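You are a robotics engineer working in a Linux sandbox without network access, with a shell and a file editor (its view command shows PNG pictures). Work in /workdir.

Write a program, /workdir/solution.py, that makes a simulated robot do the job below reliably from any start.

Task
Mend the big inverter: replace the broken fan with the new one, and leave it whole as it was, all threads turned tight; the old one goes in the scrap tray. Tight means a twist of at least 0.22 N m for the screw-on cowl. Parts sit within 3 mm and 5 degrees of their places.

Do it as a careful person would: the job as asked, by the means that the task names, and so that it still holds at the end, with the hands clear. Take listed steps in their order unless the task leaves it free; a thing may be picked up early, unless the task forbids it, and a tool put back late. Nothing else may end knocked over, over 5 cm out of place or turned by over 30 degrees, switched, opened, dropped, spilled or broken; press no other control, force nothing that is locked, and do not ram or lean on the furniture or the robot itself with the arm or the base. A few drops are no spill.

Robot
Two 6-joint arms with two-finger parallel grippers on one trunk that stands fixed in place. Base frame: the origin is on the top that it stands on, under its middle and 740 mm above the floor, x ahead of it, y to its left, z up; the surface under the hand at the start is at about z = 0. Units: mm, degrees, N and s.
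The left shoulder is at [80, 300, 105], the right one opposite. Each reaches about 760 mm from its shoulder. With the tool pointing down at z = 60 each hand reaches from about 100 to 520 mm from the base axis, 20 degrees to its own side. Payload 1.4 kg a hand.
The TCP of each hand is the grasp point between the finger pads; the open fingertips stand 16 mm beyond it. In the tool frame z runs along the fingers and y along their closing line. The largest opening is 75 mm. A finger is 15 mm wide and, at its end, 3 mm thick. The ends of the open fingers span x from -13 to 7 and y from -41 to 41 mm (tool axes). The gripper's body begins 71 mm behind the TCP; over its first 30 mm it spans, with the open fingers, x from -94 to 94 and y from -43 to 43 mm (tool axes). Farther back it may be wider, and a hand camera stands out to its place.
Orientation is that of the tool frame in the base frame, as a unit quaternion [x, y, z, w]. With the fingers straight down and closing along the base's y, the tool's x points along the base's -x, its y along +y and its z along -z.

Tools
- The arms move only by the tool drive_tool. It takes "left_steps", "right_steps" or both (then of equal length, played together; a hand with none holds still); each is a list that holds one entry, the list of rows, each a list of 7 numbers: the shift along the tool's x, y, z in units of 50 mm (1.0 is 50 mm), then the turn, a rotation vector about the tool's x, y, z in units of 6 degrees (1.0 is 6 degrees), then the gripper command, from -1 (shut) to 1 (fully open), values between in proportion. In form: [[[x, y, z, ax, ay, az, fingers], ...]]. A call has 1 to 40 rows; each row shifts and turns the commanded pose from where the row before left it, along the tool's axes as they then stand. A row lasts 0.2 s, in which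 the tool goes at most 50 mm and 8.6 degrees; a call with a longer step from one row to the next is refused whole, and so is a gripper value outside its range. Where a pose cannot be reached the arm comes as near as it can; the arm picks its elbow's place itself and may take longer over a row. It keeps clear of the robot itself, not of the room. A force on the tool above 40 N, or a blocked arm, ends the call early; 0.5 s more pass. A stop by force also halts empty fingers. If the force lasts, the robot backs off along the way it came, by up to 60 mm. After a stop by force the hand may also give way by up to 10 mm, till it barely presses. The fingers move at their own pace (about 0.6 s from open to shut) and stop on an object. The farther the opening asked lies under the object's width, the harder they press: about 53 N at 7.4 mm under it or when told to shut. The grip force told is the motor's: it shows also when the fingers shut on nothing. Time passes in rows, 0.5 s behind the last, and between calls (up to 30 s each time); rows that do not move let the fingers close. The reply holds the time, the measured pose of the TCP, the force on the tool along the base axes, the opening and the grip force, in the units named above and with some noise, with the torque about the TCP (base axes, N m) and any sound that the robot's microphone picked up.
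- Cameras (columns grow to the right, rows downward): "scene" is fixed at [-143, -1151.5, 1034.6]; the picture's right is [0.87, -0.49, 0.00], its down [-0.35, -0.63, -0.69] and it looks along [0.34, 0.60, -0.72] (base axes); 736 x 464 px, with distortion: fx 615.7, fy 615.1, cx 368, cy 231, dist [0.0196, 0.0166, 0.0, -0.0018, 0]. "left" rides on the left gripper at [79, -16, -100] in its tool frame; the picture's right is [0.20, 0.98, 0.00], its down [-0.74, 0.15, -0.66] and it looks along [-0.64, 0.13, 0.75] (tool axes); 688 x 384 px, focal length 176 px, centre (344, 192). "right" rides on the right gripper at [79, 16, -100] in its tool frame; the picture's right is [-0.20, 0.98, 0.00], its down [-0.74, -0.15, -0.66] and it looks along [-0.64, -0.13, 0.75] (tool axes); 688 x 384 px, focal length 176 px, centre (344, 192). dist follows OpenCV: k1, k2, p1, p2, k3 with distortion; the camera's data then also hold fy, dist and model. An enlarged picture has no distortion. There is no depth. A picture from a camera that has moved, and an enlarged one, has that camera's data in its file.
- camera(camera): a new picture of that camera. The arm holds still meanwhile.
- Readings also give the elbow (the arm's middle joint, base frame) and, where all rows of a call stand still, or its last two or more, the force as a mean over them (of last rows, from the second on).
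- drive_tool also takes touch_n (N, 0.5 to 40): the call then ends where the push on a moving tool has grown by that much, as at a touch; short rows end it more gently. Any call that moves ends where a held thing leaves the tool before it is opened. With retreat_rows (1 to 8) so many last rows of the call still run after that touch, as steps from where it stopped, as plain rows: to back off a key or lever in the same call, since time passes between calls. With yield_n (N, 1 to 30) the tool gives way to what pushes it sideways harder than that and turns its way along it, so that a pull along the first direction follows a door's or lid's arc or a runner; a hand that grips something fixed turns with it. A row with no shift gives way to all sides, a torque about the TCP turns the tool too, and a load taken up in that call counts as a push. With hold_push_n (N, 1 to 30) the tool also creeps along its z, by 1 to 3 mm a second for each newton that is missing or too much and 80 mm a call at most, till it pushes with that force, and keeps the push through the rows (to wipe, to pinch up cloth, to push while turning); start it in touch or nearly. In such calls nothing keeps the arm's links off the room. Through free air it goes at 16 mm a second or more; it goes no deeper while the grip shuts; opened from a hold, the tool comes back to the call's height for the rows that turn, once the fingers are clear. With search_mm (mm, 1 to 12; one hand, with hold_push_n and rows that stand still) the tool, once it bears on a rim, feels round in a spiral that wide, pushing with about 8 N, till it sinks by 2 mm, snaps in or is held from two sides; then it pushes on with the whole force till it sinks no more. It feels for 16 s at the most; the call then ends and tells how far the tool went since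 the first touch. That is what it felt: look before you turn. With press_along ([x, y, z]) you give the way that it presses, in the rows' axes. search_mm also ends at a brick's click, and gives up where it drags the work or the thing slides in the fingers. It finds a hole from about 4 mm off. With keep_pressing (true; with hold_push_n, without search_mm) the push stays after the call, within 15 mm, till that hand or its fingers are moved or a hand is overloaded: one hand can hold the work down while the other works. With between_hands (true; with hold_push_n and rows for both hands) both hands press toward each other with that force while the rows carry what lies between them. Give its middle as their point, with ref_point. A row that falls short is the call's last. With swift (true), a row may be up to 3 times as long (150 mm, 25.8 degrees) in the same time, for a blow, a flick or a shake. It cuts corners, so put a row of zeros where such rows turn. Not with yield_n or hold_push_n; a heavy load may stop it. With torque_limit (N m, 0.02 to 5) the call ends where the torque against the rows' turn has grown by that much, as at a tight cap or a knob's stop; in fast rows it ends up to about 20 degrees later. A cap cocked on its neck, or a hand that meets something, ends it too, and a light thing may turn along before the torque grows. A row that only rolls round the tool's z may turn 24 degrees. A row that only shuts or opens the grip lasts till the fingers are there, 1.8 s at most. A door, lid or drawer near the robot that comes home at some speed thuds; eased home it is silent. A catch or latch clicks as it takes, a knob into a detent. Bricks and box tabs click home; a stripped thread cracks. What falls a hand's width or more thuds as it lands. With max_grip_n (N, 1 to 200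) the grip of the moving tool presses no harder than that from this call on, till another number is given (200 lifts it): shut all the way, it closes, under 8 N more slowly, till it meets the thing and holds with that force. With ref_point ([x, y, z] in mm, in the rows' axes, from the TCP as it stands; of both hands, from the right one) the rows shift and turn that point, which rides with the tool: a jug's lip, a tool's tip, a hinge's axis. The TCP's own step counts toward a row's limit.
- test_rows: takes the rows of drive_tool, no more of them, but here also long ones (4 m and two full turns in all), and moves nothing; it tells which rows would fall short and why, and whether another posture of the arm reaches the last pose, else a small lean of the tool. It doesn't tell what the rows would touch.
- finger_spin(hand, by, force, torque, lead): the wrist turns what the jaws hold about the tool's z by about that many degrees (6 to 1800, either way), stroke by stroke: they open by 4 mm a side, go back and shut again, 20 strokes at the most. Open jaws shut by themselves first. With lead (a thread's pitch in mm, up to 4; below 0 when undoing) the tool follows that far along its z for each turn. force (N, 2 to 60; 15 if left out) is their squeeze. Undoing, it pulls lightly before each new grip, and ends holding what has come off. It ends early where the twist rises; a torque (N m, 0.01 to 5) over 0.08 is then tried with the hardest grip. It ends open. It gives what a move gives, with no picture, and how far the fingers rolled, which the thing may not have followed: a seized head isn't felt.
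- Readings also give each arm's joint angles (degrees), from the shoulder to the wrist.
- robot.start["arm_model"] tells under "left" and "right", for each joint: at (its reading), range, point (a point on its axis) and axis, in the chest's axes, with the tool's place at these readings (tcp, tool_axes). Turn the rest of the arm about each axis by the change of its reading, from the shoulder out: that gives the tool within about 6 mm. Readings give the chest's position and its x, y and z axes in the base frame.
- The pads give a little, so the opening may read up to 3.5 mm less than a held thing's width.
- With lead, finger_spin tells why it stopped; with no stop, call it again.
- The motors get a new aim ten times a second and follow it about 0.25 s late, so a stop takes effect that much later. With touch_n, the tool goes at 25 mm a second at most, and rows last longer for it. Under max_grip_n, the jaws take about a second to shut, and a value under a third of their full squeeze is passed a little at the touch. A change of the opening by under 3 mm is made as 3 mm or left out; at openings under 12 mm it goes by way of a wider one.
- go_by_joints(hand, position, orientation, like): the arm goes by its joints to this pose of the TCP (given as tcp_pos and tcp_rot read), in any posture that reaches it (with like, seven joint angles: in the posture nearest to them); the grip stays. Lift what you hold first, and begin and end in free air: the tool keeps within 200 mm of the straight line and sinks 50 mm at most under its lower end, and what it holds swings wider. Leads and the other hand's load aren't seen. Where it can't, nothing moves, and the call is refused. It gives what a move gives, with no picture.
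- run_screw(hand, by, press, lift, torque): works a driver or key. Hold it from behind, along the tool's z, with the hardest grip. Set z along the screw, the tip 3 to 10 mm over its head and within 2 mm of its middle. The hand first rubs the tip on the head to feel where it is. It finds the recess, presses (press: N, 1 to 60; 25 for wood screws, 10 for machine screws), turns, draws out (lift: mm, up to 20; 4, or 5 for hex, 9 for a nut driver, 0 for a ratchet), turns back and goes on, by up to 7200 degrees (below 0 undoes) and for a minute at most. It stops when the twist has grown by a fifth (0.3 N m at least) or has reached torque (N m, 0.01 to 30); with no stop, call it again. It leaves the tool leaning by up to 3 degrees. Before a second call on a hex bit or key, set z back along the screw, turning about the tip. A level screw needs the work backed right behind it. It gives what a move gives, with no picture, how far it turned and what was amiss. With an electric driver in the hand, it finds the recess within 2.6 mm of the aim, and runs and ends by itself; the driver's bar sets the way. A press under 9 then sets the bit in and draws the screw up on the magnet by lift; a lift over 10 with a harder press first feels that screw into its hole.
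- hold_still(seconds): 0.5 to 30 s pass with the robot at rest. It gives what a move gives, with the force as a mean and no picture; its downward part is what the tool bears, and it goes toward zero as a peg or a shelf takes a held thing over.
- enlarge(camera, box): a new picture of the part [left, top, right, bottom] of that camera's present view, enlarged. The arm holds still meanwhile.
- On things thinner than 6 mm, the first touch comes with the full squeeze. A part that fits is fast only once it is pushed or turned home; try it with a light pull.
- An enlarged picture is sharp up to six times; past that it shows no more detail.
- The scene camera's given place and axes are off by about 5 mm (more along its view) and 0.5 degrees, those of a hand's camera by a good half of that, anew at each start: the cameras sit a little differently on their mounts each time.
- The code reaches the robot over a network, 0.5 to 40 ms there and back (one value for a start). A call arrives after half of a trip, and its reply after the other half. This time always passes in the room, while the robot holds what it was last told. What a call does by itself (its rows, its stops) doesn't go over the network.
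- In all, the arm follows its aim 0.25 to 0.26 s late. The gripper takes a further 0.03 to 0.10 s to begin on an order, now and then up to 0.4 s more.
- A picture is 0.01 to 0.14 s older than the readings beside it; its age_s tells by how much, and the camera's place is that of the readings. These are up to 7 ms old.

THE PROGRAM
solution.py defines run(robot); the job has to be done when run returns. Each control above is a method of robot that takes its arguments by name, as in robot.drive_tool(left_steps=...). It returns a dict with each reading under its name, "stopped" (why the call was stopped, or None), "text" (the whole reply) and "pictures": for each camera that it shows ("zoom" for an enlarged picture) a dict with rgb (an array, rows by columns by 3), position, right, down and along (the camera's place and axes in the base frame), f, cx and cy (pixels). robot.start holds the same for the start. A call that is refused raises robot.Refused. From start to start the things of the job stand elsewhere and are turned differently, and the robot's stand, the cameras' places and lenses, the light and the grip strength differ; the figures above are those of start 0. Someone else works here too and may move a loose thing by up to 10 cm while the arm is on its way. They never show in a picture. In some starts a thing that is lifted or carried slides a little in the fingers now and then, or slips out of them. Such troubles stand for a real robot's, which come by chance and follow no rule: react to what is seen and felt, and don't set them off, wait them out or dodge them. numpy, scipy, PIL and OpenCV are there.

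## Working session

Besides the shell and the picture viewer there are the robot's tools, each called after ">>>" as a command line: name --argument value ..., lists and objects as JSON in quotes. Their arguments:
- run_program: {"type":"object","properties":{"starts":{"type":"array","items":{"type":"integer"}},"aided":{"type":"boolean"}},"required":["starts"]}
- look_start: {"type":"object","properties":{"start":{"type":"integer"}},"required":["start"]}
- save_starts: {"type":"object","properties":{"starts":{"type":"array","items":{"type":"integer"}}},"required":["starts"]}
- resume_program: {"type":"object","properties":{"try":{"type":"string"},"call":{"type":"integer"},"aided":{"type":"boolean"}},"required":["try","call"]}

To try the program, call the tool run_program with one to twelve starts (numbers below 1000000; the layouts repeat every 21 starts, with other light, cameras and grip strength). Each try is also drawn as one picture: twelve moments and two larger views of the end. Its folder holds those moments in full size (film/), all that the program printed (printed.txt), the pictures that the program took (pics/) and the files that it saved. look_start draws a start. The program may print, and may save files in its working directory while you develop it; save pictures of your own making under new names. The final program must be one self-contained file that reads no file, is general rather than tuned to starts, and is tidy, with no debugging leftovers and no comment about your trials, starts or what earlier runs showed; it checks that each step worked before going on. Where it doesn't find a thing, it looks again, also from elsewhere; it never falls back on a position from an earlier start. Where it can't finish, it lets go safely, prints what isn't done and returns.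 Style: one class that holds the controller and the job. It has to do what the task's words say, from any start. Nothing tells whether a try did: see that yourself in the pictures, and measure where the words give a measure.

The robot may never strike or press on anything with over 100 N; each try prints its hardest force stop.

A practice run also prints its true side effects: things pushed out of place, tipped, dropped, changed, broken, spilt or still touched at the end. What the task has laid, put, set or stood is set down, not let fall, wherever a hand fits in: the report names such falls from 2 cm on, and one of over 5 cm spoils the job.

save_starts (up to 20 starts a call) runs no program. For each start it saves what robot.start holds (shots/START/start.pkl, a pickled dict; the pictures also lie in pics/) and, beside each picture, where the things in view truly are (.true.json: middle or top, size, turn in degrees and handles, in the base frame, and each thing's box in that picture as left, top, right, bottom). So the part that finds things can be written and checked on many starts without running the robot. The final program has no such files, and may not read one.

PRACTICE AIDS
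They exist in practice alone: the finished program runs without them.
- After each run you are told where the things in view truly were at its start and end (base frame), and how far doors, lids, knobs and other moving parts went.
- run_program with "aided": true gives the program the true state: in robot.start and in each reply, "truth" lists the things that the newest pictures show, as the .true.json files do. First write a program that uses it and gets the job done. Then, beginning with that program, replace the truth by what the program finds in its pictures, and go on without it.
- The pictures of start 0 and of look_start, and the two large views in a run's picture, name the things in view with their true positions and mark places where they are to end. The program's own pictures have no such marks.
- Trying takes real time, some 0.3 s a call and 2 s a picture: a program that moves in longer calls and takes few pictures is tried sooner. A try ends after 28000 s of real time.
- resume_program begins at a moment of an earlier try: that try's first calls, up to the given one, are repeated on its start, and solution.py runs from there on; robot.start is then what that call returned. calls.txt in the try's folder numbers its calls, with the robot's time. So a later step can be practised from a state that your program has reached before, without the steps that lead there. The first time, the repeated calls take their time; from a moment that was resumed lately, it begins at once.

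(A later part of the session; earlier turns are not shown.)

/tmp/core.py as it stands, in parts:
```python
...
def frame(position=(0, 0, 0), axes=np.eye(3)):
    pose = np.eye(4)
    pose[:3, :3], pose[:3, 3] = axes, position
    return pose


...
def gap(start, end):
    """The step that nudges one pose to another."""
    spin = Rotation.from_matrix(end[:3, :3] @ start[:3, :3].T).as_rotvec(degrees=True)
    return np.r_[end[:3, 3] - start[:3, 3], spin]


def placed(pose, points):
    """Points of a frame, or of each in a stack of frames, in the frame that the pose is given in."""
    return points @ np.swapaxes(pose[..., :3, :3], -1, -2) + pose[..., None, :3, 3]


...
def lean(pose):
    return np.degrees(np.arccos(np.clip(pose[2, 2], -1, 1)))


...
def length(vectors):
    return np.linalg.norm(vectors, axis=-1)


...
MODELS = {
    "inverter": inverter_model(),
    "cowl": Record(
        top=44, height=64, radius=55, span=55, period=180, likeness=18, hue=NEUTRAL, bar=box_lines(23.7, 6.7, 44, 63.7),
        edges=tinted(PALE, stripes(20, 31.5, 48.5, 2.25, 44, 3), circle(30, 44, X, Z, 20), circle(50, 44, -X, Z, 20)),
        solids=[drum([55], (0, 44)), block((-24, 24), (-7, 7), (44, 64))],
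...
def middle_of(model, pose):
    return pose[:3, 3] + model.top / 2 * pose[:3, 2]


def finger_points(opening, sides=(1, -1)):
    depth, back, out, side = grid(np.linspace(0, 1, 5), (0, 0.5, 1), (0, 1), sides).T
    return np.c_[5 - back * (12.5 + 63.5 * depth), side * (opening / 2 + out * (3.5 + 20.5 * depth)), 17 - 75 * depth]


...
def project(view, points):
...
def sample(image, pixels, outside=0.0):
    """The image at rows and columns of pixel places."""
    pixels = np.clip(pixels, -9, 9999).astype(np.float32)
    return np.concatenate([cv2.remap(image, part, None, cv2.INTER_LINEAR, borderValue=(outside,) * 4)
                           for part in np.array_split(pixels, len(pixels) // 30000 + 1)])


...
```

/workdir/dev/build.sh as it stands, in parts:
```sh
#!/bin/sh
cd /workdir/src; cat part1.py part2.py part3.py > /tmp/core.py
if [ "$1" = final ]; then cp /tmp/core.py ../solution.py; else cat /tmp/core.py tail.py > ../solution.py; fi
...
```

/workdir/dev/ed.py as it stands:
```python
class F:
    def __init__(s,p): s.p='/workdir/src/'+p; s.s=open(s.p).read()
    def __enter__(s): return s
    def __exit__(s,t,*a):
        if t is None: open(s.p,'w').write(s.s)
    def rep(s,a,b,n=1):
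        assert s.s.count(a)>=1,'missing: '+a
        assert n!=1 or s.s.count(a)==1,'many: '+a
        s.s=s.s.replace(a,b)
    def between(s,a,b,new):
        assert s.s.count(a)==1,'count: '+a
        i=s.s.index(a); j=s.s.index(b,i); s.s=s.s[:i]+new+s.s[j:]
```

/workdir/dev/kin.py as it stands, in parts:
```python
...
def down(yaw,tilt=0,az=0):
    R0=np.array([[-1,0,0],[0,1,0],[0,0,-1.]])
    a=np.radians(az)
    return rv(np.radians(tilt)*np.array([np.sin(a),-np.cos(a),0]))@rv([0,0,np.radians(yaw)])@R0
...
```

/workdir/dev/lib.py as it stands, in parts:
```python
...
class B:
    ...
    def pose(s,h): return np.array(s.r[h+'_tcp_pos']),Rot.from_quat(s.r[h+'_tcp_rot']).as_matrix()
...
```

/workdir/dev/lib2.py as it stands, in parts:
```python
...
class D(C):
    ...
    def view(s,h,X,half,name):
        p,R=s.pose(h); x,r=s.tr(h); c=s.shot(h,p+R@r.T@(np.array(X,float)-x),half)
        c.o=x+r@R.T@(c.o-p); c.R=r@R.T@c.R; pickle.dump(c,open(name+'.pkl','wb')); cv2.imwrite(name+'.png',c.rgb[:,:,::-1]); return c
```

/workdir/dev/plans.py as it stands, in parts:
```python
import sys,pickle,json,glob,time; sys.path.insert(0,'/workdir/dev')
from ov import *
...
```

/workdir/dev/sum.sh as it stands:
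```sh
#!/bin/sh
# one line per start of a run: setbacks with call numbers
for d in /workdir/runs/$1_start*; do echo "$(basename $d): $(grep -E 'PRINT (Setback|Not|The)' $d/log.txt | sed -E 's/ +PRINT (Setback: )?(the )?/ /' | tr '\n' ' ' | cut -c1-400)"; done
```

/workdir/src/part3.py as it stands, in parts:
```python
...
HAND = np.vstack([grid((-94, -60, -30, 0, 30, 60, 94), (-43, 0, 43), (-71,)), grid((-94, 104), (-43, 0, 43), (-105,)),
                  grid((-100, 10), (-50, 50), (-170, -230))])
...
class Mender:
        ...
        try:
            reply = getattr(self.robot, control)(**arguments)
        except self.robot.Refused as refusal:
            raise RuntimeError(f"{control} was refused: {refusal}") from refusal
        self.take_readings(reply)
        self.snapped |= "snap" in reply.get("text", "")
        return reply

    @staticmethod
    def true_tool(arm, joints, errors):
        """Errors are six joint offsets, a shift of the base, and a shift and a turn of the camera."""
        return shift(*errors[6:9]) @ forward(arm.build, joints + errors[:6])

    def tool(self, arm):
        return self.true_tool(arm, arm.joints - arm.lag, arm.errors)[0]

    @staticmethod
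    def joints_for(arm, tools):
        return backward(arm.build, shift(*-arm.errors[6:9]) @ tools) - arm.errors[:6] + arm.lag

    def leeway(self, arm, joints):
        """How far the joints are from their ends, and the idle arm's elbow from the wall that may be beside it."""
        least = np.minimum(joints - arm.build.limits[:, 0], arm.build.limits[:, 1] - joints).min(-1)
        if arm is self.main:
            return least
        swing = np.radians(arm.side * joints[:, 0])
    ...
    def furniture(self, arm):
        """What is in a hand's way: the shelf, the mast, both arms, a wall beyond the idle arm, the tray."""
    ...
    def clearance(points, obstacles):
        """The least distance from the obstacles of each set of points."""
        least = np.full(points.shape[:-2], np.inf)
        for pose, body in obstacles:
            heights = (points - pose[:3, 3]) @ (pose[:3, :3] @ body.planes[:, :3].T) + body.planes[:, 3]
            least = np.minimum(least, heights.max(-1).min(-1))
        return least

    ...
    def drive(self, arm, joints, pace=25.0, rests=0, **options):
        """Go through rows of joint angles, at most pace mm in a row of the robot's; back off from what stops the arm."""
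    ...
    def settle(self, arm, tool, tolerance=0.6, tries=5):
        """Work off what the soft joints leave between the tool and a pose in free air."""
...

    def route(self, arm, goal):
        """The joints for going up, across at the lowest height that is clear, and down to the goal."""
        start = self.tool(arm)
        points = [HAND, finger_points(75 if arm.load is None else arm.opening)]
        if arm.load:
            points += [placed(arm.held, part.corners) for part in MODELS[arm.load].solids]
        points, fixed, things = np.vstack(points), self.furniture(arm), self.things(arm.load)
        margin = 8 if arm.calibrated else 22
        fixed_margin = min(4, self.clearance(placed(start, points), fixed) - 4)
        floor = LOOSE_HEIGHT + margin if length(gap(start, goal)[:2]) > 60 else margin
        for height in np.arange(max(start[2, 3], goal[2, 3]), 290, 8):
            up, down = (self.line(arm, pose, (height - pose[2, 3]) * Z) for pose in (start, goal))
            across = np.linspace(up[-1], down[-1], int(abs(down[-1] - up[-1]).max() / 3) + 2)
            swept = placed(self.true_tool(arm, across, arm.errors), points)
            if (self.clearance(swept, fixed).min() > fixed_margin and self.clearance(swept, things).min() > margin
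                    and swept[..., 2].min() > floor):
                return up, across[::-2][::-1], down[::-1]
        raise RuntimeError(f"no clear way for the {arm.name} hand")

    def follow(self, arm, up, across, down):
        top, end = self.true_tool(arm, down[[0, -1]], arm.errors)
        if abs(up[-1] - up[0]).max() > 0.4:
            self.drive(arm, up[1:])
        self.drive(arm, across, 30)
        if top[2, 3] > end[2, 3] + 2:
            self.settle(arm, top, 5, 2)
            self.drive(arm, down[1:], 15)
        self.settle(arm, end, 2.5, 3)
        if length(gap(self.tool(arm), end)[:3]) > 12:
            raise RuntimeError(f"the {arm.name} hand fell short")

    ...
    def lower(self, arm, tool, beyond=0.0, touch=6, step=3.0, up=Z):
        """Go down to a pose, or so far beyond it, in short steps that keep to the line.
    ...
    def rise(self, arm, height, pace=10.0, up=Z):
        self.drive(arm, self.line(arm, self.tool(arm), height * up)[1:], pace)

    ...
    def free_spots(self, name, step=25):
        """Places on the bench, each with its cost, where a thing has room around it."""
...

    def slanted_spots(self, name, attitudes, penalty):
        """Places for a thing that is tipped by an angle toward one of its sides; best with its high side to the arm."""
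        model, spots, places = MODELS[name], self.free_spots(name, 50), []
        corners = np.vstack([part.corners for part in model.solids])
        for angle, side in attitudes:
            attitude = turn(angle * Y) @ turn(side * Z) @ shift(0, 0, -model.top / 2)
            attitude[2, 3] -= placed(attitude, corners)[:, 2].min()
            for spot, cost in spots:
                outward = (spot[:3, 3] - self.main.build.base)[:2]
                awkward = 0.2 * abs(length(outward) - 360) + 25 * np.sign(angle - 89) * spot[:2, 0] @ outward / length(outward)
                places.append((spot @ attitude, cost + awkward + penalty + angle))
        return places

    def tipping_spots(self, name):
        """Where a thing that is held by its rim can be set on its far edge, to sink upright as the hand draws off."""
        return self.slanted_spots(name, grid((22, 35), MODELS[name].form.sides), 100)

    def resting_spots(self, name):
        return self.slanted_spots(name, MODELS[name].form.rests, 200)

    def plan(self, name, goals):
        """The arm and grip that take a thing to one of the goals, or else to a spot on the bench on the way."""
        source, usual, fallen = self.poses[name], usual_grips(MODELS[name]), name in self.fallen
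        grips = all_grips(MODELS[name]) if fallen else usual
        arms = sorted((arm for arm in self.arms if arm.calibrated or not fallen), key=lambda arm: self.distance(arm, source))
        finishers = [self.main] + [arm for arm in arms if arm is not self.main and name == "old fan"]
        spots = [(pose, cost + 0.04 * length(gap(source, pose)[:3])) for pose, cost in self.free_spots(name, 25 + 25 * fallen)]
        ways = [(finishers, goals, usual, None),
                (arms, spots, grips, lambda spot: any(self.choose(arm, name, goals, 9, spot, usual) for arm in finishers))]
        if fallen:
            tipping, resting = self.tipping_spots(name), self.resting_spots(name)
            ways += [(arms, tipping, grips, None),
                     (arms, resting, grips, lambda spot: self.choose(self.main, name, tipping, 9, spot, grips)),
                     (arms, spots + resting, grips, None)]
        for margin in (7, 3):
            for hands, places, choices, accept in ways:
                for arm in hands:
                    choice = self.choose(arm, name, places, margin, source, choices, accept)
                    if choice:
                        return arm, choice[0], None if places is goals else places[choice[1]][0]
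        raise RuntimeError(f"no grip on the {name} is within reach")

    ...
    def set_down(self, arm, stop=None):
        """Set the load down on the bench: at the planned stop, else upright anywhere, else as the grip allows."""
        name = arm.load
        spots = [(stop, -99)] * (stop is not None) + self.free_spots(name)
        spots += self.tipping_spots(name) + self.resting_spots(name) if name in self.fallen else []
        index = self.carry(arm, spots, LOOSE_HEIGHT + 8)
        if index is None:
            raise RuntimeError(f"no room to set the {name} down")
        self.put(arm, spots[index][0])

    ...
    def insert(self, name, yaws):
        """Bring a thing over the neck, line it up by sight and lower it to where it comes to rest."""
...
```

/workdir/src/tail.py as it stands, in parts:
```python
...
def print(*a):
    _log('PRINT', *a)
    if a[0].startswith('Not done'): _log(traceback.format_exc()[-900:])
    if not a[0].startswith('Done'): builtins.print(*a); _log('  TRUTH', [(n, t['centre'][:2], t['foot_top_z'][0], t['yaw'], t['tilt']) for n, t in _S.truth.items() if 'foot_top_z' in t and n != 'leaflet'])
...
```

>>> resume_program --try "030_start74" --call 328 --aided true

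```text
start 74: the program ran to its end; ended at 594 s after 155 calls; force stops 1, the hardest at 47 N; side effects: none; picture: runs/034_start74/film.png
truly, at the start (base frame, mm): big inverter middle [402.0, 321.0, 49.0], turned -89.0 degrees; new fan middle [190.0, 200.0, 21.0], turned 48.0 degrees; screw-on cowl middle [403.0, 276.0, 118.0], turned -89.0 degrees; mend scrap top [414.0, -150.0, 4.0], turned -72.0 degrees; scrap tray middle [414.0, -150.0, 15.0], turned -72.0 degrees
truly, at the end (base frame, mm): big inverter middle [402.0, 321.0, 49.0], turned -89.0 degrees; dust filter middle [230.0, 374.0, 17.0], turned -60.0 degrees; new fan middle [190.0, 200.0, 21.0], turned 48.0 degrees; screw-on cowl middle [383.0, 75.0, 32.0], turned -119.0 degrees; broken fan middle [415.0, -150.0, 25.0], turned 18.0 degrees; mend scrap top [414.0, -150.0, 4.0], turned -72.0 degrees; scrap tray middle [414.0, -150.0, 15.0], turned -72.0 degrees; leaflet middle [650.0, 179.0, 203.0], turned -89.0 degrees
Setback the old fan slipped out of the hand
Setback: the left arm met something.
```

```bash
cd /workdir; cat dev/brief.sh; grep -n "STOP" runs/034_start74/log.txt | cut -c1-200 | head; n=$(grep -n "met something" runs/034_start74/log.txt | head -1 | cut -d: -f1); sed -n "$((n-16)),$((n+14))p" runs/034_start74/log.txt | cut -c1-190
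```

```text
#!/bin/sh
# brief.sh run from to [all]
f=$(ls -d /workdir/runs/$1)/log.txt
awk -F'[][]' -v a=$2 -v b=$3 '$2>=a && $2<=b' $f | if [ -z "$4" ]; then grep -v -e '^\[[0-9]*\] *d[0-9].*o [0-9.]* *$' -e '^\[[0-9]*\] *= \(True\|False\|\.\)$'; else cat; fi | sed 's/  */ /g; s/\.0\b//g; s/, / /g' | cut -c1-190
57:[32]      d3 <361.2 462.4 100.0 y72.8 l3.2> e [-2.9 -7.1 21.6 -2.3 -2.4 -1.8] F [-2.3, 2.9, 14.9] Tz 0.13 o 74.9 STOP row 3 the force on the tool passed its limit a ['stops so far: 1, the hardest a
117:[74]       d4 <235.0 8.4 49.3 y-59.4 l46.2> e [ 10.8 -20.3  18.9  -5.8  -2.9   0.3] F [-3.2, 5.3, 4.0] Tz 0.01 o 59.2 STOP row 4 the force on the tool changed by as much ['stops so far: 1, the har
118:[75]       d9 <237.1 5.0 49.1 y-59.4 l47.4> e [ 12.3 -24.1  24.6  -6.8  -3.5   0.2] F [-0.1, 1.1, 0.5] Tz 0.01 o 59.2 STOP row 7 the force on the tool changed by as much ['stops so far: 1, the har
233:[151]      d2 <415.5 -148.0 47.2 y17.3 l9.7> e [ 2.  -0.1  8.9  0.2 -0.3 -0.2] F [-6.5, -2.1, -1.2] Tz 0.01 o 11.2 STOP row 2  the force on the tool changed by as muc ['stops so far: 1, the hardes
234:[152]      d4 <415.7 -147.9 47.1 y17.4 l9.8> e [ 1.9  0.2 14.3  0.3 -0.3  0. ] F [-4.1, -2.5, 0.8] Tz 0.02 o 11.2 STOP row 4  the force on the tool changed by as muc ['stops so far: 1, the hardest
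[26]    look left old fan 25
[27]        t7 old fan OK [366.1 477.4  31.3] lean 90 axis [0.3 1.  0. ] truth ([364.0, 482.0, 30.0], 90)
[27]     = True
[27]    = True
[27] PRINT Setback the old fan slipped out of the hand
[27]   TRUTH [('big inverter', [402.0, 321.0], 0.0, -89.0, 0), ('dust filter', [230.0, 374.0], 0.0, -60.0, 0), ('new fan', [190.0, 200.0], 0.0, 48.0, 0), ('screw-on cowl', [383.0, 75.0], 0.0
[27] STEP scrap_old_fan real 105s
[27] fetch old fan .
[27]  plan old fan .
[27]   = (left grip(w60 c20 phi90) <242.5 -30.7 30.0 y90.0 l90.0>)
[28]     d1 <364.4 471.1 113.5 y1.7 l12.3> e [ 0.9  1.2  0.4 -0.2 -0.4 -1.1] F [-2.5, -2.4, -0.6] Tz 0.05 o 74.9  
[28]  approach left <364.0 469.7 46.3 y74.9 l0.2> [ 0.  -0.1 32. ]
[30]      d12 <366.1 467.8 115.5 y71.2 l1.4> e [ 1.4 -0.6  1.9 -0.6 -1.2 -3.3] F [-2.6, -3.0, -0.4] Tz -0.08 o 74.9  
[31]      d3 <359.9 461.5 93.6 y72.6 l2.7> e [-4.4 -7.5 15.4 -2.5 -1.5 -1.8] F [-4.9, 7.0, 31.0] Tz 0.21 o 74.2  
[32]      d3 <361.2 462.4 100.0 y72.8 l3.2> e [-2.9 -7.1 21.6 -2.3 -2.4 -1.8] F [-2.3, 2.9, 14.9] Tz 0.13 o 74.9 STOP row 3 the force on the tool passed its limit a ['stops so far: 1, the ha
[33]      d1 <360.3 461.3 97.3 y72.9 l3.4> e [ 0.4 -0.2  3.7 -0.3 -0.7  0.3] F [-5.8, 7.2, 23.1] Tz 0.25 o 74.6  ['stops so far: 1, the hardest at 47 N']
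[33] PRINT Setback: the left arm met something.
[33]   TRUTH [('big inverter', [402.0, 321.0], 0.0, -89.0, 0), ('dust filter', [230.0, 374.0], 0.0, -60.0, 0), ('new fan', [190.0, 200.0], 0.0, 48.0, 0), ('screw-on cowl', [383.0, 75.0], 0.0
[33] fetch old fan .
[33]  plan old fan .
[33]   = (left grip(w60 c20 phi75) <226.4 25.5 17.2 y-150.0 l35.0>)
[34]     d1 <360.3 461.3 97.2 y72.9 l3.4> e [ 0.4 -0.3  3.6 -0.3 -0.7  0.3] F [-6.5, 7.4, 23.8] Tz 0.23 o 74.6  ['stops so far: 1, the hardest at 47 N']
[34]  approach left <365.0 473.4 45.8 y74.9 l14.9> [ 2.2  7.9 30.9]
[36]      d2 <360.6 461.5 107.0 y72.9 l3.4> e [ 0.9 -0.8 -6.3 -0.1  0.5 -0.3] F [-4.4, -2.6, -2.7] Tz -0.02 o 74.9  ['stops so far: 1, the hardest at 47 N']
[37]      d3 <368.1 482.9 104.1 y74.5 l9.0> e [ 0.8  1.7 -9.2  1.5  1.2  0.3] F [-3.9, -4.1, -1.3] Tz 0.04 o 74.9  ['stops so far: 1, the hardest at 47 N']
[38]      d2 <365.4 480.5 112.6 y74.0 l11.5> e [-1.5 -1.3 -0.7 -0.9  0.5  0.1] F [-3.1, -3.1, -1.6] Tz 0.04 o 74.9  ['stops so far: 1, the hardest at 47 N']
[39]      d3 <364.8 479.1 80.9 y74.4 l15.1> e [-1.5 -3.9  4.3 -1.7 -0.4 -0.3] F [-6.6, -4.5, -2.1] Tz 0.01 o 74.9  ['stops so far: 1, the hardest at 47 N']
[40]      d1 <366.7 479.8 77.0 y74.0 l14.7> e [-0.6 -1.6  0.1 -0.9  0.3 -0.6] F [-6.7, -4.1, -0.8] Tz -0.05 o 74.9  ['stops so far: 1, the hardest at 47 N']
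[40]   = True
[40]  look left old fan 22
[41]      t8 old fan OK [363.9 478.   31.5] lean 89 axis [0.2 1.  0. ] truth ([364.0, 482.0, 30.0], 90)
```

```bash
cd /workdir; cat > /tmp/e.py <<'E'
import sys; sys.path.insert(0,'/workdir/dev')
from ed import F
with F('part3.py') as f:
    f.rep('''    def route(self, arm, goal):
        """The joints for going up, across at the lowest height that is clear, and down to the goal."""
        start = self.tool(arm)
        points = [HAND, finger_points(75 if arm.load is None else arm.opening)]
        if arm.load:
            points += [placed(arm.held, part.corners) for part in MODELS[arm.load].solids]
        points, fixed, things = np.vstack(points), self.furniture(arm), self.things(arm.load)
''','''    @staticmethod
    def bulk(arm):
        """Points round a hand and its load, in the tool frame."""
        load = [placed(arm.held, part.corners) for part in MODELS[arm.load].solids] if arm.load else []
        return np.vstack([HAND, finger_points(arm.opening), *load])

    def route(self, arm, goal):
        """The joints for going up, across at the lowest height that is clear, and down to the goal."""
        start, points, fixed, things = self.tool(arm), self.bulk(arm), self.furniture(arm), self.things(arm.load)
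''')
    f.rep('''        top, end = self.true_tool(arm, down[[0, -1]], arm.errors)
''','''        descent = self.true_tool(arm, down, arm.errors)
        top, end = descent[[0, -1]]
''')
    f.rep('''            self.drive(arm, down[1:], 15)
''','''            if self.clearance(placed(descent, self.bulk(arm)), self.things(arm.load)).min() > 7:
                self.drive(arm, down[1:], 15)
            elif self.lower(arm, end, touch=9, step=6) > 6:
                self.settle(arm, top, 5, 2)
''')
    f.rep('''        spots = [(stop, -99)] * (stop is not None) + self.free_spots(name)
        spots += self.tipping_spots(name) + self.resting_spots(name) if name in self.fallen else []
''','''        spots = [(stop, -99)] * (stop is not None) + self.spots_near(name, self.tool(arm), 25)
        spots += self.tipping_spots(name) + self.resting_spots(name) if name in self.fallen else []
''')
    f.rep('''        spots = [(pose, cost + 0.04 * length(gap(source, pose)[:3])) for pose, cost in self.free_spots(name, 25 + 25 * fallen)]
''','''        spots = self.spots_near(name, source, 50 if fallen else 25)
''')
    f.rep('''    def slanted_spots(self''','''    def spots_near(self, name, pose, step):
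        return [(spot, cost + 0.05 * length(spot[:2, 3] - pose[:2, 3])) for spot, cost in self.free_spots(name, step)]

    def slanted_spots(self''')
E
python3 /tmp/e.py; grep -n "def follow" -A16 src/part3.py; cat dev/plans.py | head -40
```

```text
258:    def follow(self, arm, up, across, down):
259-        descent = self.true_tool(arm, down, arm.errors)
260-        top, end = descent[[0, -1]]
261-        if abs(up[-1] - up[0]).max() > 0.4:
262-            self.drive(arm, up[1:])
263-        self.drive(arm, across, 30)
264-        if top[2, 3] > end[2, 3] + 2:
265-            self.settle(arm, top, 5, 2)
266-            if self.clearance(placed(descent, self.bulk(arm)), self.things(arm.load)).min() > 7:
267-                self.drive(arm, down[1:], 15)
268-            elif self.lower(arm, end, touch=9, step=6) > 6:
269-                self.settle(arm, top, 5, 2)
270-        self.settle(arm, end, 2.5, 3)
271-        if length(gap(self.tool(arm), end)[:3]) > 12:
272-            raise RuntimeError(f"the {arm.name} hand fell short")
273-
274-    def travel(self, arm, goal):
import sys,pickle,json,glob,time; sys.path.insert(0,'/workdir/dev')
from ov import *
def mk(s):
    m=Mender(Record(start=pickle.load(open(f'/workdir/shots/{s}/start.pkl','rb')))); T={}
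    for f in glob.glob(f'/workdir/shots/{s}/pics/*.true.json')+glob.glob(f'/workdir/shots/{s}/*.true.json'):
        d=json.load(open(f))
        for t in (d if isinstance(d,list) else d.get('things',d)): T[t['name']]=t
    c=T['screw-on cowl']['centre']; m.poses['inverter']=upright(*c[:2],0,T['big inverter']['yaw'])
    m.main=m.arms[int(c[1]<0)]
    for n in('new fan','tray'): t=T[TN.get(n,n)]; m.poses[n]=upright(*t['centre'][:2],0,t['yaw'])
    for a in m.arms: a.lag=np.zeros(6)
    return m
if __name__=='__main__':
  for s in range(21):
    m=mk(s); out=[str(s)]; t0=time.time()
    for n in('cowl','filter'):
        m.poses[n]=m.poses['inverter']@shift(0,0,MODELS[n].seat); sp=m.free_spots(n); g,i=m.choose(m.main,n,sp,7,m.poses[n],usual_grips(MODELS[n])) or (None,None)
        if g is None: out.append(n+' NONE'); continue
        m.poses[n]=sp[i][0]; out.append(f'{n} {sp[i][0][0,3]:.0f},{sp[i][0][1,3]:.0f}')
    m.poses['old fan']=m.poses['inverter']@shift(0,0,55)
    for n,goals in(('old fan',m.tray_places()),('new fan',m.seats('new fan',[(0,0),(180,0)]))):
        try:
            a,g,stop=m.plan(n,goals); out.append(f'| {n} {"main" if a is m.main else "OTHER"} tilt{180-lean(g.pose):.0f} {"" if stop is None else "via %.0f,%.0f"%tuple(stop[:2,3])}')
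        except RuntimeError as e: out.append(str(e))
    print(*out,f'{time.time()-t0:.1f}s')
```

```bash
cd /workdir; cat > /tmp/e.py <<'E'
import sys; sys.path.insert(0,'/workdir/dev')
from ed import F
with F('part3.py') as f:
    f.rep('''            elif self.lower(arm, end, touch=9, step=6) > 6:
                self.settle(arm, top, 5, 2)
''','''            elif self.lower(arm, end, touch=9, step=6) > 6:
                self.rise(arm, 20)
                raise RuntimeError(f"something is in the way of the {arm.name} hand")
''')
E
python3 /tmp/e.py; dev/build.sh; python3 dev/plans.py; cat src/inject.py >> solution.py
```

```text
0 cowl 405,-503 filter 130,-128 | old fan main tilt10  | new fan main tilt10  0.2s
1 cowl 155,-96 filter 205,-421 | old fan main tilt10  | new fan main tilt10  0.3s
2 cowl 255,-400 filter 230,50 | old fan main tilt10  | new fan main tilt30  0.2s
3 cowl 405,-597 filter 155,-472 | old fan main tilt10  | new fan main tilt10  0.2s
4 cowl 255,-372 filter 430,-372 | old fan main tilt10  | new fan main tilt30  0.3s
5 cowl 430,-494 filter 155,-469 | old fan main tilt10  | new fan main tilt10  0.3s
6 cowl 430,-506 filter 155,-56 | old fan main tilt10  | new fan main tilt10  0.2s
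7 cowl 255,-13 filter 405,-363 | old fan main tilt10  | new fan main tilt10  0.2s
8 cowl 255,-422 filter 430,-147 | old fan main tilt10  | new fan main tilt30  0.2s
9 cowl 405,-419 filter 155,-144 | old fan main tilt10  | new fan main tilt10  0.3s
10 cowl 230,30 filter 355,-320 | old fan main tilt10  | new fan main tilt30  0.2s
11 cowl 380,76 filter 230,376 | old fan main tilt30  | new fan main tilt0 via 230,201 0.3s
12 cowl 430,-446 filter 280,-421 | old fan main tilt10  | new fan main tilt10  0.3s
13 cowl 405,-473 filter 155,-123 | old fan main tilt10  | new fan main tilt10  0.2s
14 cowl 155,-121 filter 255,-396 | old fan main tilt10  | new fan main tilt30  0.2s
15 cowl 230,-194 filter 230,-394 | old fan main tilt10  | new fan main tilt10  0.2s
16 cowl 230,135 filter 430,85 | old fan main tilt10  | new fan main tilt10  0.2s
17 cowl 180,-87 filter 230,63 | old fan main tilt10  | new fan OTHER tilt10 via 355,163 0.5s
18 cowl 355,-473 filter 180,-448 | old fan main tilt10  | new fan main tilt10  0.3s
19 cowl 430,-524 filter 180,-449 | old fan main tilt10  | new fan main tilt10  0.3s
20 cowl 130,-484 filter 180,-209 | old fan main tilt10  | new fan main tilt10  0.2s
```

>>> run_program --starts '[77,78,79,80,81,82,83,84]' --aided true

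```text
start 77: the program ran to its end; ended at 843 s after 399 calls; force stops 0; side effects: none; picture: runs/035_start77/film.png
truly, at the start (base frame, mm): big inverter middle [358.0, -151.0, 49.0], turned -91.0 degrees; new fan middle [298.0, 196.0, 21.0], turned 77.0 degrees; screw-on cowl middle [358.0, -196.0, 118.0], turned -91.0 degrees; mend scrap top [365.0, -539.0, 4.0], turned -119.0 degrees; scrap tray middle [365.0, -539.0, 15.0], turned -119.0 degrees; leaflet middle [657.0, -87.0, 203.0], turned -93.0 degrees
truly, at the end (base frame, mm): big inverter middle [358.0, -151.0, 49.0], turned -91.0 degrees; dust filter middle [405.0, -388.0, 17.0], turned -74.0 degrees; new fan middle [298.0, 196.0, 21.0], turned 77.0 degrees; screw-on cowl middle [153.0, -124.0, 32.0], turned -30.0 degrees; broken fan middle [358.0, -196.0, 76.0], turned -91.0 degrees; mend scrap top [365.0, -539.0, 4.0], turned -119.0 degrees; scrap tray middle [365.0, -539.0, 15.0], turned -119.0 degrees
inject cowl edge
Setback: the cowl slipped out of the hand.
inject filter tilted
Setback: the filter slipped out of the hand.
Setback: the fingers missed the filter.
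Setback: the fingers missed the filter.
Setback: the fingers missed the filter.
Setback: the fingers missed the filter.
Setback: the fingers missed the filter.
Setback: the fingers missed the filter.
Not done (the fingers missed the filter): take the filter out, scrap the old fan, fit the new fan, put the filter back, screw the cowl on tight.

start 78: the program ran to its end; ended at 925 s after 611 calls; force stops 1, the hardest at 40 N; side effects: none; picture: runs/035_start78/film.png
truly, at the start (base frame, mm): big inverter middle [422.0, -299.0, 49.0], turned -94.0 degrees; new fan middle [396.0, -97.0, 21.0], turned -176.0 degrees; screw-on cowl middle [420.0, -344.0, 118.0], turned -94.0 degrees; mend scrap top [225.0, -608.0, 4.0], turned -117.0 degrees; scrap tray middle [225.0, -608.0, 15.0], turned -117.0 degrees
truly, at the end (base frame, mm): big inverter middle [423.0, -299.0, 49.0], turned -94.0 degrees; dust filter middle [299.0, 73.0, 17.0], turned -96.0 degrees; new fan middle [420.0, -344.0, 76.0], turned 87.0 degrees; screw-on cowl middle [228.0, -170.0, 32.0], turned -60.0 degrees; broken fan middle [226.0, -610.0, 25.0], turned 153.0 degrees; mend scrap top [225.0, -608.0, 4.0], turned -117.0 degrees; scrap tray middle [225.0, -608.0, 15.0], turned -117.0 degrees; leaflet middle [656.0, -277.0, 203.0], turned -90.0 degrees
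inject cowl edge
Setback: the cowl slipped out of the hand.
inject filter tilted
Setback: the filter slipped out of the hand.
inject old fan edge
Setback: the old fan slipped out of the hand.
inject new fan edge
Setback: the new fan slipped out of the hand.
Setback: the right arm met something.

start 79: the program ran to its end; ended at 615 s after 415 calls; force stops 0; side effects: none; picture: runs/035_start79/film.png
truly, at the start (base frame, mm): big inverter middle [339.0, 321.0, 49.0], turned -53.0 degrees; new fan middle [314.0, 627.0, 21.0], turned -174.0 degrees; screw-on cowl middle [366.0, 285.0, 118.0], turned -53.0 degrees; mend scrap top [307.0, -79.0, 4.0], turned -75.0 degrees; scrap tray middle [307.0, -79.0, 15.0], turned -75.0 degrees; leaflet middle [645.0, 218.0, 203.0], turned -92.0 degrees
truly, at the end (base frame, mm): big inverter middle [339.0, 321.0, 49.0], turned -53.0 degrees; dust filter middle [441.0, 87.0, 17.0], turned -63.0 degrees; new fan middle [366.0, 285.0, 76.0], turned -53.0 degrees; screw-on cowl middle [231.0, 133.0, 32.0], turned -120.0 degrees; broken fan middle [306.0, -78.0, 25.0], turned -61.0 degrees; mend scrap top [307.0, -79.0, 4.0], turned -75.0 degrees; scrap tray middle [307.0, -79.0, 15.0], turned -75.0 degrees; leaflet middle [645.0, 218.0, 203.0], turned -92.0 degrees
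inject filter tilted
Setback: the filter slipped out of the hand.
inject new fan tilted
Setback: the new fan slipped out of the hand.
Setback: a pose is beyond the left arm.
Setback: the fingers were stopped short of the new fan.

start 80: the program ran to its end; ended at 820 s after 389 calls; force stops 0; side effects: none; picture: runs/035_start80/film.png
truly, at the start (base frame, mm): big inverter middle [362.0, -145.0, 49.0], turned -111.0 degrees; new fan middle [376.0, 176.0, 21.0], turned 48.0 degrees; screw-on cowl middle [346.0, -187.0, 118.0], turned -111.0 degrees; mend scrap top [333.0, -451.0, 4.0], turned -124.0 degrees; scrap tray middle [333.0, -451.0, 15.0], turned -124.0 degrees; leaflet middle [654.0, -52.0, 203.0], turned -93.0 degrees
truly, at the end (base frame, mm): big inverter middle [361.0, -145.0, 49.0], turned -111.0 degrees; dust filter middle [228.0, -6.0, 17.0], turned -31.0 degrees; new fan middle [376.0, 176.0, 21.0], turned 48.0 degrees; screw-on cowl middle [154.0, -139.0, 32.0], turned 60.0 degrees; broken fan middle [345.0, -187.0, 76.0], turned -111.0 degrees; mend scrap top [333.0, -451.0, 4.0], turned -124.0 degrees; scrap tray middle [333.0, -451.0, 15.0], turned -124.0 degrees
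inject cowl edge
Setback: the cowl slipped out of the hand.
inject filter tilted
Setback: the filter slipped out of the hand.
Setback: the fingers missed the filter.
Setback: the fingers missed the filter.
Setback: the fingers missed the filter.
Setback: the fingers missed the filter.
Setback: the fingers missed the filter.
Setback: the filter slipped out of the hand.
Not done (the filter slipped out of the hand): take the filter out, scrap the old fan, fit the new fan, put the filter back, screw the cowl on tight.

start 81: the program ran to its end; ended at 741 s after 442 calls; force stops 0; side effects: none; picture: runs/035_start81/film.png
truly, at the start (base frame, mm): big inverter middle [298.0, -240.0, 49.0], turned -133.0 degrees; new fan middle [181.0, -28.0, 21.0], turned 113.0 degrees; screw-on cowl middle [267.0, -273.0, 118.0], turned -133.0 degrees; mend scrap top [229.0, -643.0, 4.0], turned -109.0 degrees; leaflet middle [633.0, -240.0, 203.0], turned -90.0 degrees; scrap tray middle [229.0, -643.0, 15.0], turned -109.0 degrees
truly, at the end (base frame, mm): big inverter middle [298.0, -240.0, 49.0], turned -133.0 degrees; dust filter middle [380.0, -421.0, 17.0], turned -150.0 degrees; new fan middle [267.0, -273.0, 76.0], turned -133.0 degrees; screw-on cowl middle [471.0, -561.0, 32.0], turned -97.0 degrees; broken fan middle [229.0, -643.0, 25.0], turned 160.0 degrees; mend scrap top [229.0, -643.0, 4.0], turned -109.0 degrees; scrap tray middle [229.0, -643.0, 15.0], turned -109.0 degrees; leaflet middle [633.0, -240.0, 203.0], turned -90.0 degrees
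inject cowl tilted
Setback: the cowl slipped out of the hand.
inject filter edge
Setback: the filter slipped out of the hand.
inject old fan edge
Setback: the old fan slipped out of the hand.
inject new fan tilted
Setback: the new fan slipped out of the hand.

start 82: the program ran to its end; ended at 635 s after 428 calls; force stops 0; side effects: none; picture: runs/035_start82/film.png
truly, at the start (base frame, mm): big inverter middle [375.0, -279.0, 49.0], turned -94.0 degrees; new fan middle [174.0, -92.0, 21.0], turned 16.0 degrees; screw-on cowl middle [372.0, -324.0, 118.0], turned -94.0 degrees; mend scrap top [294.0, -622.0, 4.0], turned -53.0 degrees; leaflet middle [647.0, -354.0, 203.0], turned -94.0 degrees; scrap tray middle [294.0, -622.0, 15.0], turned -53.0 degrees
truly, at the end (base frame, mm): big inverter middle [375.0, -279.0, 49.0], turned -94.0 degrees; dust filter middle [183.0, -450.0, 17.0], turned -150.0 degrees; new fan middle [372.0, -324.0, 76.0], turned 86.0 degrees; screw-on cowl middle [436.0, -526.0, 32.0], turned -120.0 degrees; broken fan middle [295.0, -621.0, 25.0], turned 37.0 degrees; mend scrap top [294.0, -622.0, 4.0], turned -53.0 degrees; scrap tray middle [294.0, -622.0, 15.0], turned -53.0 degrees; leaflet middle [647.0, -354.0, 203.0], turned -94.0 degrees
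inject old fan tilted
Setback: the old fan slipped out of the hand.
inject new fan edge
Setback: the new fan slipped out of the hand.

start 83: the program ran to its end; ended at 446 s after 337 calls; force stops 0; side effects: none; picture: runs/035_start83/film.png
truly, at the start (base frame, mm): big inverter middle [364.0, -264.0, 49.0], turned -90.0 degrees; new fan middle [261.0, -74.0, 21.0], turned 36.0 degrees; screw-on cowl middle [364.0, -309.0, 118.0], turned -20.0 degrees; mend scrap top [311.0, -551.0, 4.0], turned -91.0 degrees; scrap tray middle [311.0, -551.0, 15.0], turned -91.0 degrees; leaflet middle [641.0, -268.0, 203.0], turned -90.0 degrees
truly, at the end (base frame, mm): big inverter middle [364.0, -264.0, 49.0], turned -90.0 degrees; dust filter middle [207.0, -335.0, 17.0], turned -29.0 degrees; new fan middle [364.0, -309.0, 76.0], turned -90.0 degrees; screw-on cowl middle [130.0, -484.0, 32.0], turned -150.0 degrees; broken fan middle [309.0, -552.0, 25.0], turned 179.0 degrees; mend scrap top [311.0, -551.0, 4.0], turned -91.0 degrees; scrap tray middle [311.0, -551.0, 15.0], turned -91.0 degrees; leaflet middle [641.0, -268.0, 203.0], turned -90.0 degrees
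inject filter edge
Setback: the filter slipped out of the hand.
Setback: the new fan slipped out of the hand.

start 84: the program ran to its end; ended at 700 s after 434 calls; force stops 0; side effects: none; picture: runs/035_start84/film.png
truly, at the start (base frame, mm): big inverter middle [292.0, -315.0, 49.0], turned -123.0 degrees; new fan middle [253.0, -46.0, 21.0], turned -151.0 degrees; screw-on cowl middle [267.0, -353.0, 118.0], turned -123.0 degrees; mend scrap top [198.0, -585.0, 4.0], turned -67.0 degrees; leaflet middle [644.0, -352.0, 203.0], turned -91.0 degrees; scrap tray middle [198.0, -585.0, 15.0], turned -67.0 degrees
truly, at the end (base frame, mm): big inverter middle [292.0, -315.0, 49.0], turned -123.0 degrees; dust filter middle [157.0, -179.0, 17.0], turned -150.0 degrees; new fan middle [267.0, -353.0, 76.0], turned 57.0 degrees; screw-on cowl middle [406.0, -498.0, 32.0], turned -120.0 degrees; broken fan middle [198.0, -586.0, 25.0], turned -158.0 degrees; mend scrap top [198.0, -585.0, 4.0], turned -67.0 degrees; scrap tray middle [198.0, -585.0, 15.0], turned -67.0 degrees; leaflet middle [644.0, -352.0, 203.0], turned -91.0 degrees
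inject cowl edge
Setback: the cowl slipped out of the hand.
inject filter edge
Setback: the filter slipped out of the hand.
inject old fan edge
Setback: the old fan slipped out of the hand.
inject new fan edge
Setback: the new fan slipped out of the hand.
```

```bash
cd /workdir; dev/sum.sh 035; n=$(grep -n "fingers missed" runs/035_start77/log.txt | head -1 | cut -d: -f1); sed -n "$((n-36)),$((n+1))p" runs/035_start77/log.txt | sed 's/  */ /g' | cut -c1-170
```

```text
035_start77: [141] cowl slipped out of the hand. [228] filter slipped out of the hand. [242] fingers missed the filter. [273] fingers missed the filter. [300] fingers missed the filter. [333] fingers missed the filter. [363] fingers missed the filter. [396] fingers missed the filter. [396] Not done (the fingers missed the filter): take the filter out, scrap the old fan, fit the new fan, put the filter back, sc
035_start78: [148] cowl slipped out of the hand. [231] filter slipped out of the hand. [316] old fan slipped out of the hand. [388] new fan slipped out of the hand. [441] right arm met something. 
035_start79: [181] filter slipped out of the hand. [270] new fan slipped out of the hand. [273] a pose is beyond the left arm. [284] fingers were stopped short of the new fan. 
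035_start80: [147] cowl slipped out of the hand. [232] filter slipped out of the hand. [247] fingers missed the filter. [277] fingers missed the filter. [307] fingers missed the filter. [345] fingers missed the filter. [360] fingers missed the filter. [387] filter slipped out of the hand. [387] Not done (the filter slipped out of the hand): take the filter out, scrap the old fan, fit the new fan, put the filte
035_start81: [155] cowl slipped out of the hand. [187] filter slipped out of the hand. [257] old fan slipped out of the hand. [350] new fan slipped out of the hand. 
035_start82: [272] old fan slipped out of the hand. [378] new fan slipped out of the hand. 
035_start83: [180] filter slipped out of the hand. [291] new fan slipped out of the hand. 
035_start84: [147] cowl slipped out of the hand. [232] filter slipped out of the hand. [306] old fan slipped out of the hand. [388] new fan slipped out of the hand. 
[223] d9 <354.3 -198.7 218.9 y66.9 l13.7> e [ 3.5 -1.5 2.1 -0.7 -0.6 -3.3] F [2.1, 1.1, 2.1] Tz -0.05 o 74.8 
[224] d1 <351.0 -196.3 216.0 y70.9 l14.0> e [ 0.6 -0.2 0.3 -0.2 -0.3 0.6] F [3.9, 2.4, 1.8] Tz -0.04 o 74.8 
[224] look right filter 25
[225] t36 filter OK [ 353.5 -203.5 106.6] lean 176 axis [ 0. 0.1 -1. ] truth ([405.0, -388.0, 17.0], 0)
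[225] = True
[226] d17 <348.9 -199.2 215.4 y-28.7 l13.1> e [-3.5 2.6 -0.7 0.6 0.6 3.3] F [3.0, 1.4, 3.0] Tz 0.03 o 74.8 
[227] d1 <353.4 -202.1 216.2 y-32.8 l14.2> e [ 0.6 0.8 0.6 0.3 -0.2 -0.5] F [0.7, 1.7, 1.0] Tz 0.1 o 74.8 
[227] look right filter 25
[228] t37 filter OK [ 352. -190.6 103.4] lean 176 axis [ 0.1 -0. -1. ] truth ([405.0, -388.0, 17.0], 0)
[228] = True
[228] = True
[228] PRINT Setback: the filter slipped out of the hand.
[228] TRUTH [('big inverter', [358.0, -151.0], 0.0, -91.0, 0), ('new fan', [298.0, 196.0], 0.0, 77.0, 0), ('screw-on cowl', [153.0, -124.0], 0.0, -30.0, 0), ('scrap tray'
[228] fetch filter .
[228] plan filter .
[228] = (right grip(w4 c35 phi155) <433.3 -391.4 35.4 y-60.0 l24.0>)
[229] d1 <354.8 -202.5 216.3 y-33.3 l14.3> e [ 2. 0.4 0.7 0.2 -0.3 -1. ] F [-4.5, -1.1, -4.1] Tz 0.03 o 21.4 
[229] approach right <335.6 -149.4 123.2 y16.2 l27.9> [-1.9 1.1 31.9]
[231] d13 <335.3 -149.9 216.2 y13.2 l27.5> e [ 0.8 -0.2 -0.2 0.2 0.6 -2.4] F [4.0, 1.6, 3.5] Tz 0.02 o 21.4 
[232] d5 <334.3 -151.1 154.7 y14.0 l27.2> e [-0.2 -1.4 -0.6 -0.4 0.7 -1.8] F [3.4, 2.8, 0.9] Tz -0.02 o 21.4 
[232] = True
[232] look right filter 22
[233] t38 filter OK [ 348.8 -193.1 102.9] lean 168 axis [ 0.1 -0.2 -1. ] truth ([405.0, -388.0, 17.0], 0)
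[233] = True
[234] d1 <336.3 -150.6 151.8 y15.8 l28.6> e [ 2.1 -1.8 0.7 -0.2 -0.6 -0.6] F [2.3, 2.9, 2.9] Tz -0.1 o 21.4 
[235] d1 <335.7 -147.8 151.4 y16.7 l28.8> e [ 1.6 0.9 0.3 -0.2 -0.9 0.2] F [2.0, 1.2, 2.7] Tz -0.08 o 21.4 
[235] lower right <335.6 -149.4 123.2 y16.2 l27.9>
[236] d2 <333.1 -147.4 146.8 y16.8 l27.9> e [-0.3 -0.2 1.2 -0. 0. 0.2] F [-0.1, 0.8, 3.4] Tz -0.06 o 21.4 
[237] d2 <334.6 -148.7 140.4 y16.3 l27.9> e [0. 0.1 0.4 0.2 0.1 0.2] F [-0.7, 0.6, 3.2] Tz -0.03 o 21.4 
[238] d2 <335.0 -149.3 134.5 y16.2 l27.6> e [ 0.1 -0.3 0.1 0.2 0.3 0.1] F [0.2, 0.2, 2.0] Tz -0.08 o 21.4 
[239] d2 <335.3 -149.1 128.0 y16.2 l27.7> e [-0.2 0.5 -0.8 0.1 0.2 0.2] F [1.1, 1.8, 2.9] Tz -0.04 o 21.4 
[240] d2 <334.8 -149.4 122.2 y16.2 l27.7> e [-0.9 0.2 -0.9 0.2 0.2 0.1] F [2.6, 1.7, 2.1] Tz -0.03 o 21.4 
[240] = -0.91
[240] clasp right filter grip(w4 c35 phi155)
[241] d1 <335.3 -148.8 122.2 y16.2 l27.8> e [-0.6 1.2 -0.9 0.2 0.1 0.2] F [-1.3, -0.9, -1.3] Tz 0.01 o 0.0 
[242] d1 <335.3 -148.9 122.3 y16.2 l27.8> e [-0.5 0.9 -0.8 0.2 0.1 0.2] F [0.7, -0.1, 0.7] Tz 0.0 o 28.0 
[242] PRINT Setback: the fingers missed the filter.
[242] TRUTH [('big inverter', [358.0, -151.0], 0.0, -91.0, 0), ('new fan', [298.0, 196.0], 0.0, 77.0, 0), ('screw-on cowl', [153.0, -124.0], 0.0, -30.0, 0), ('scrap tray'
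```

```bash
cd /workdir; dev/brief.sh 035_start77 205 224 | grep -v -e '\] look' | cut -c1-140 | head -30; dev/brief.sh 035_start80 210 235 | grep -v -e '\] look' | cut -c1-140 | head -30; cat > dev/sh.py <<'E'
import sys,glob,os; sys.path.insert(0,'/workdir/dev')
from ov import *
from collections import defaultdict
G=defaultdict(list)
for r in (26,27,29,34,35):
  for d in sorted(glob.glob(f'/workdir/runs/{r:03d}_start*')):
    run=f'{r}.{d.split("start")[-1]}'
    for l in open(d+'/log.txt'):
        w=l.split()
        if len(w)>3 and w[1][0]=='t' and w[1][1:].isdigit() and 'OK' in w:
            s=load(run,w[1][1:]); m=MODELS[s.name]; p=s.r
            if not s.t: continue
            ok=length(p[:3,3]+p[:3,2]*m.height/2-s.t['centre'])<25 and abs(lean(p)-s.t['tilt'])<20
            corners,middle=placed(p,m.solids[0].corners),middle_of(m,p)
            inside = middle + (np.linspace(0.2, 0.9, 8)[:, None, None] * (corners - middle)).reshape(-1, 3)
            c=sample(s.view.rgb,project(s.view,inside)[None])[0]
            G[s.name,bool(ok)].append((np.median(c.mean(1)),np.median(c[:,2]),np.median(c[:,2])/np.median(s.view.rgb.mean(2)),np.median(c[:,2]/(c[:,0]+1))))
for k in sorted(G): print(k,len(G[k]),np.percentile(G[k],[0,5,50,95,100],axis=0).T.round(2).tolist())
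E
python3 dev/sh.py
```

```text
[205] INJECT filter tilted
[207] find_fallen right
[209] search filter
[210] study filter [ 460.2 -375. 0. ]
[215] t33 filter FAIL truth ([405 -388 17] 0)
[218] t34 filter FAIL truth ([405 -388 17] 0)
[218] study filter [ 359.9 -193.3 80.7]
[222] t35 filter OK [ 351.2 -196.7 103.4] lean 176 axis [ 0.1 -0. -1. ] truth ([405 -388 17] 0)
[212] INJECT filter tilted
[213] d1 <179.3 44.5 138.3 y151 l87> e [-0.8 3.8 8.2 1.9 -0.6 0.4] F [0.4 -0.1 -0.4] Tz -0.01 o 74.9 ['heard: thud']
[214] find_fallen right
[216] search filter
[217] study filter [187.8 74.2 0. ]
[222] t33 filter FAIL truth ([228 -6 17] 180)
[225] t34 filter FAIL truth ([228 -6 17] 180)
[225] study filter [ 349. -183.9 80.8]
[229] t35 filter OK [ 337.7 -188.2 107. ] lean 176 axis [ 0.1 0. -1. ] truth ([228 -6 17] 180)
[232] t36 filter OK [ 341.1 -195.8 108.6] lean 178 axis [-0. -0. -1.] truth ([228 -6 17] 180)
[232] PRINT Setback: the filter slipped out of the hand.
[232] TRUTH [('big inverter' [362 -145] 0 -111 0) ('new fan' [376 176] 0 48 0) ('screw-on cowl' [154 -139] 0 60 0) ('scrap tray' [333 -451] 
[232] fetch filter .
[232] plan filter .
[232] = (right grip(w4 c35 phi155) <130 120 35.7 y90 l24>)
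[233] approach right <314.9 -161.1 130.2 y33 l23> [ 0.7 1. 32. ]
('cowl', False) 56 [[0.0, 40.63, 103.72, 136.38, 145.15], [0.0, 27.53, 102.15, 132.37, 139.99], [0.0, 0.38, 1.17, 1.42, 1.44], [0.0, 0.29, 0.93, 0.98, 0.98]]
('cowl', True) 87 [[18.27, 18.76, 34.1, 54.02, 68.35], [17.04, 17.82, 32.89, 53.35, 66.47], [0.19, 0.22, 0.41, 0.64, 0.8], [0.78, 0.82, 0.89, 0.95, 0.98]]
('filter', False) 82 [[24.62, 45.19, 58.33, 133.35, 151.81], [17.15, 22.52, 44.84, 128.29, 147.29], [0.2, 0.35, 0.48, 2.08, 2.21], [0.26, 0.27, 0.69, 0.92, 0.95]]
('filter', True) 108 [[25.05, 84.41, 127.85, 164.01, 180.31], [15.98, 78.18, 123.62, 158.62, 173.12], [0.23, 1.03, 1.61, 2.39, 2.9], [0.44, 0.82, 0.91, 0.98, 1.01]]
('new fan', True) 45 [[10.26, 16.72, 30.29, 49.8, 64.55], [8.62, 13.08, 27.56, 48.56, 63.74], [0.14, 0.17, 0.34, 0.57, 0.73], [0.65, 0.7, 0.86, 0.97, 0.97]]
('old fan', False) 27 [[15.7, 16.3, 23.35, 61.19, 62.47], [14.18, 14.8, 21.16, 30.5, 35.53], [0.23, 0.24, 0.31, 0.49, 0.54], [0.26, 0.27, 0.78, 0.82, 0.84]]
('old fan', True) 41 [[34.48, 40.58, 94.45, 162.92, 173.53], [27.32, 32.52, 81.78, 146.73, 154.02], [0.36, 0.39, 0.91, 1.35, 1.61], [0.58, 0.61, 0.74, 0.8, 0.83]]
```

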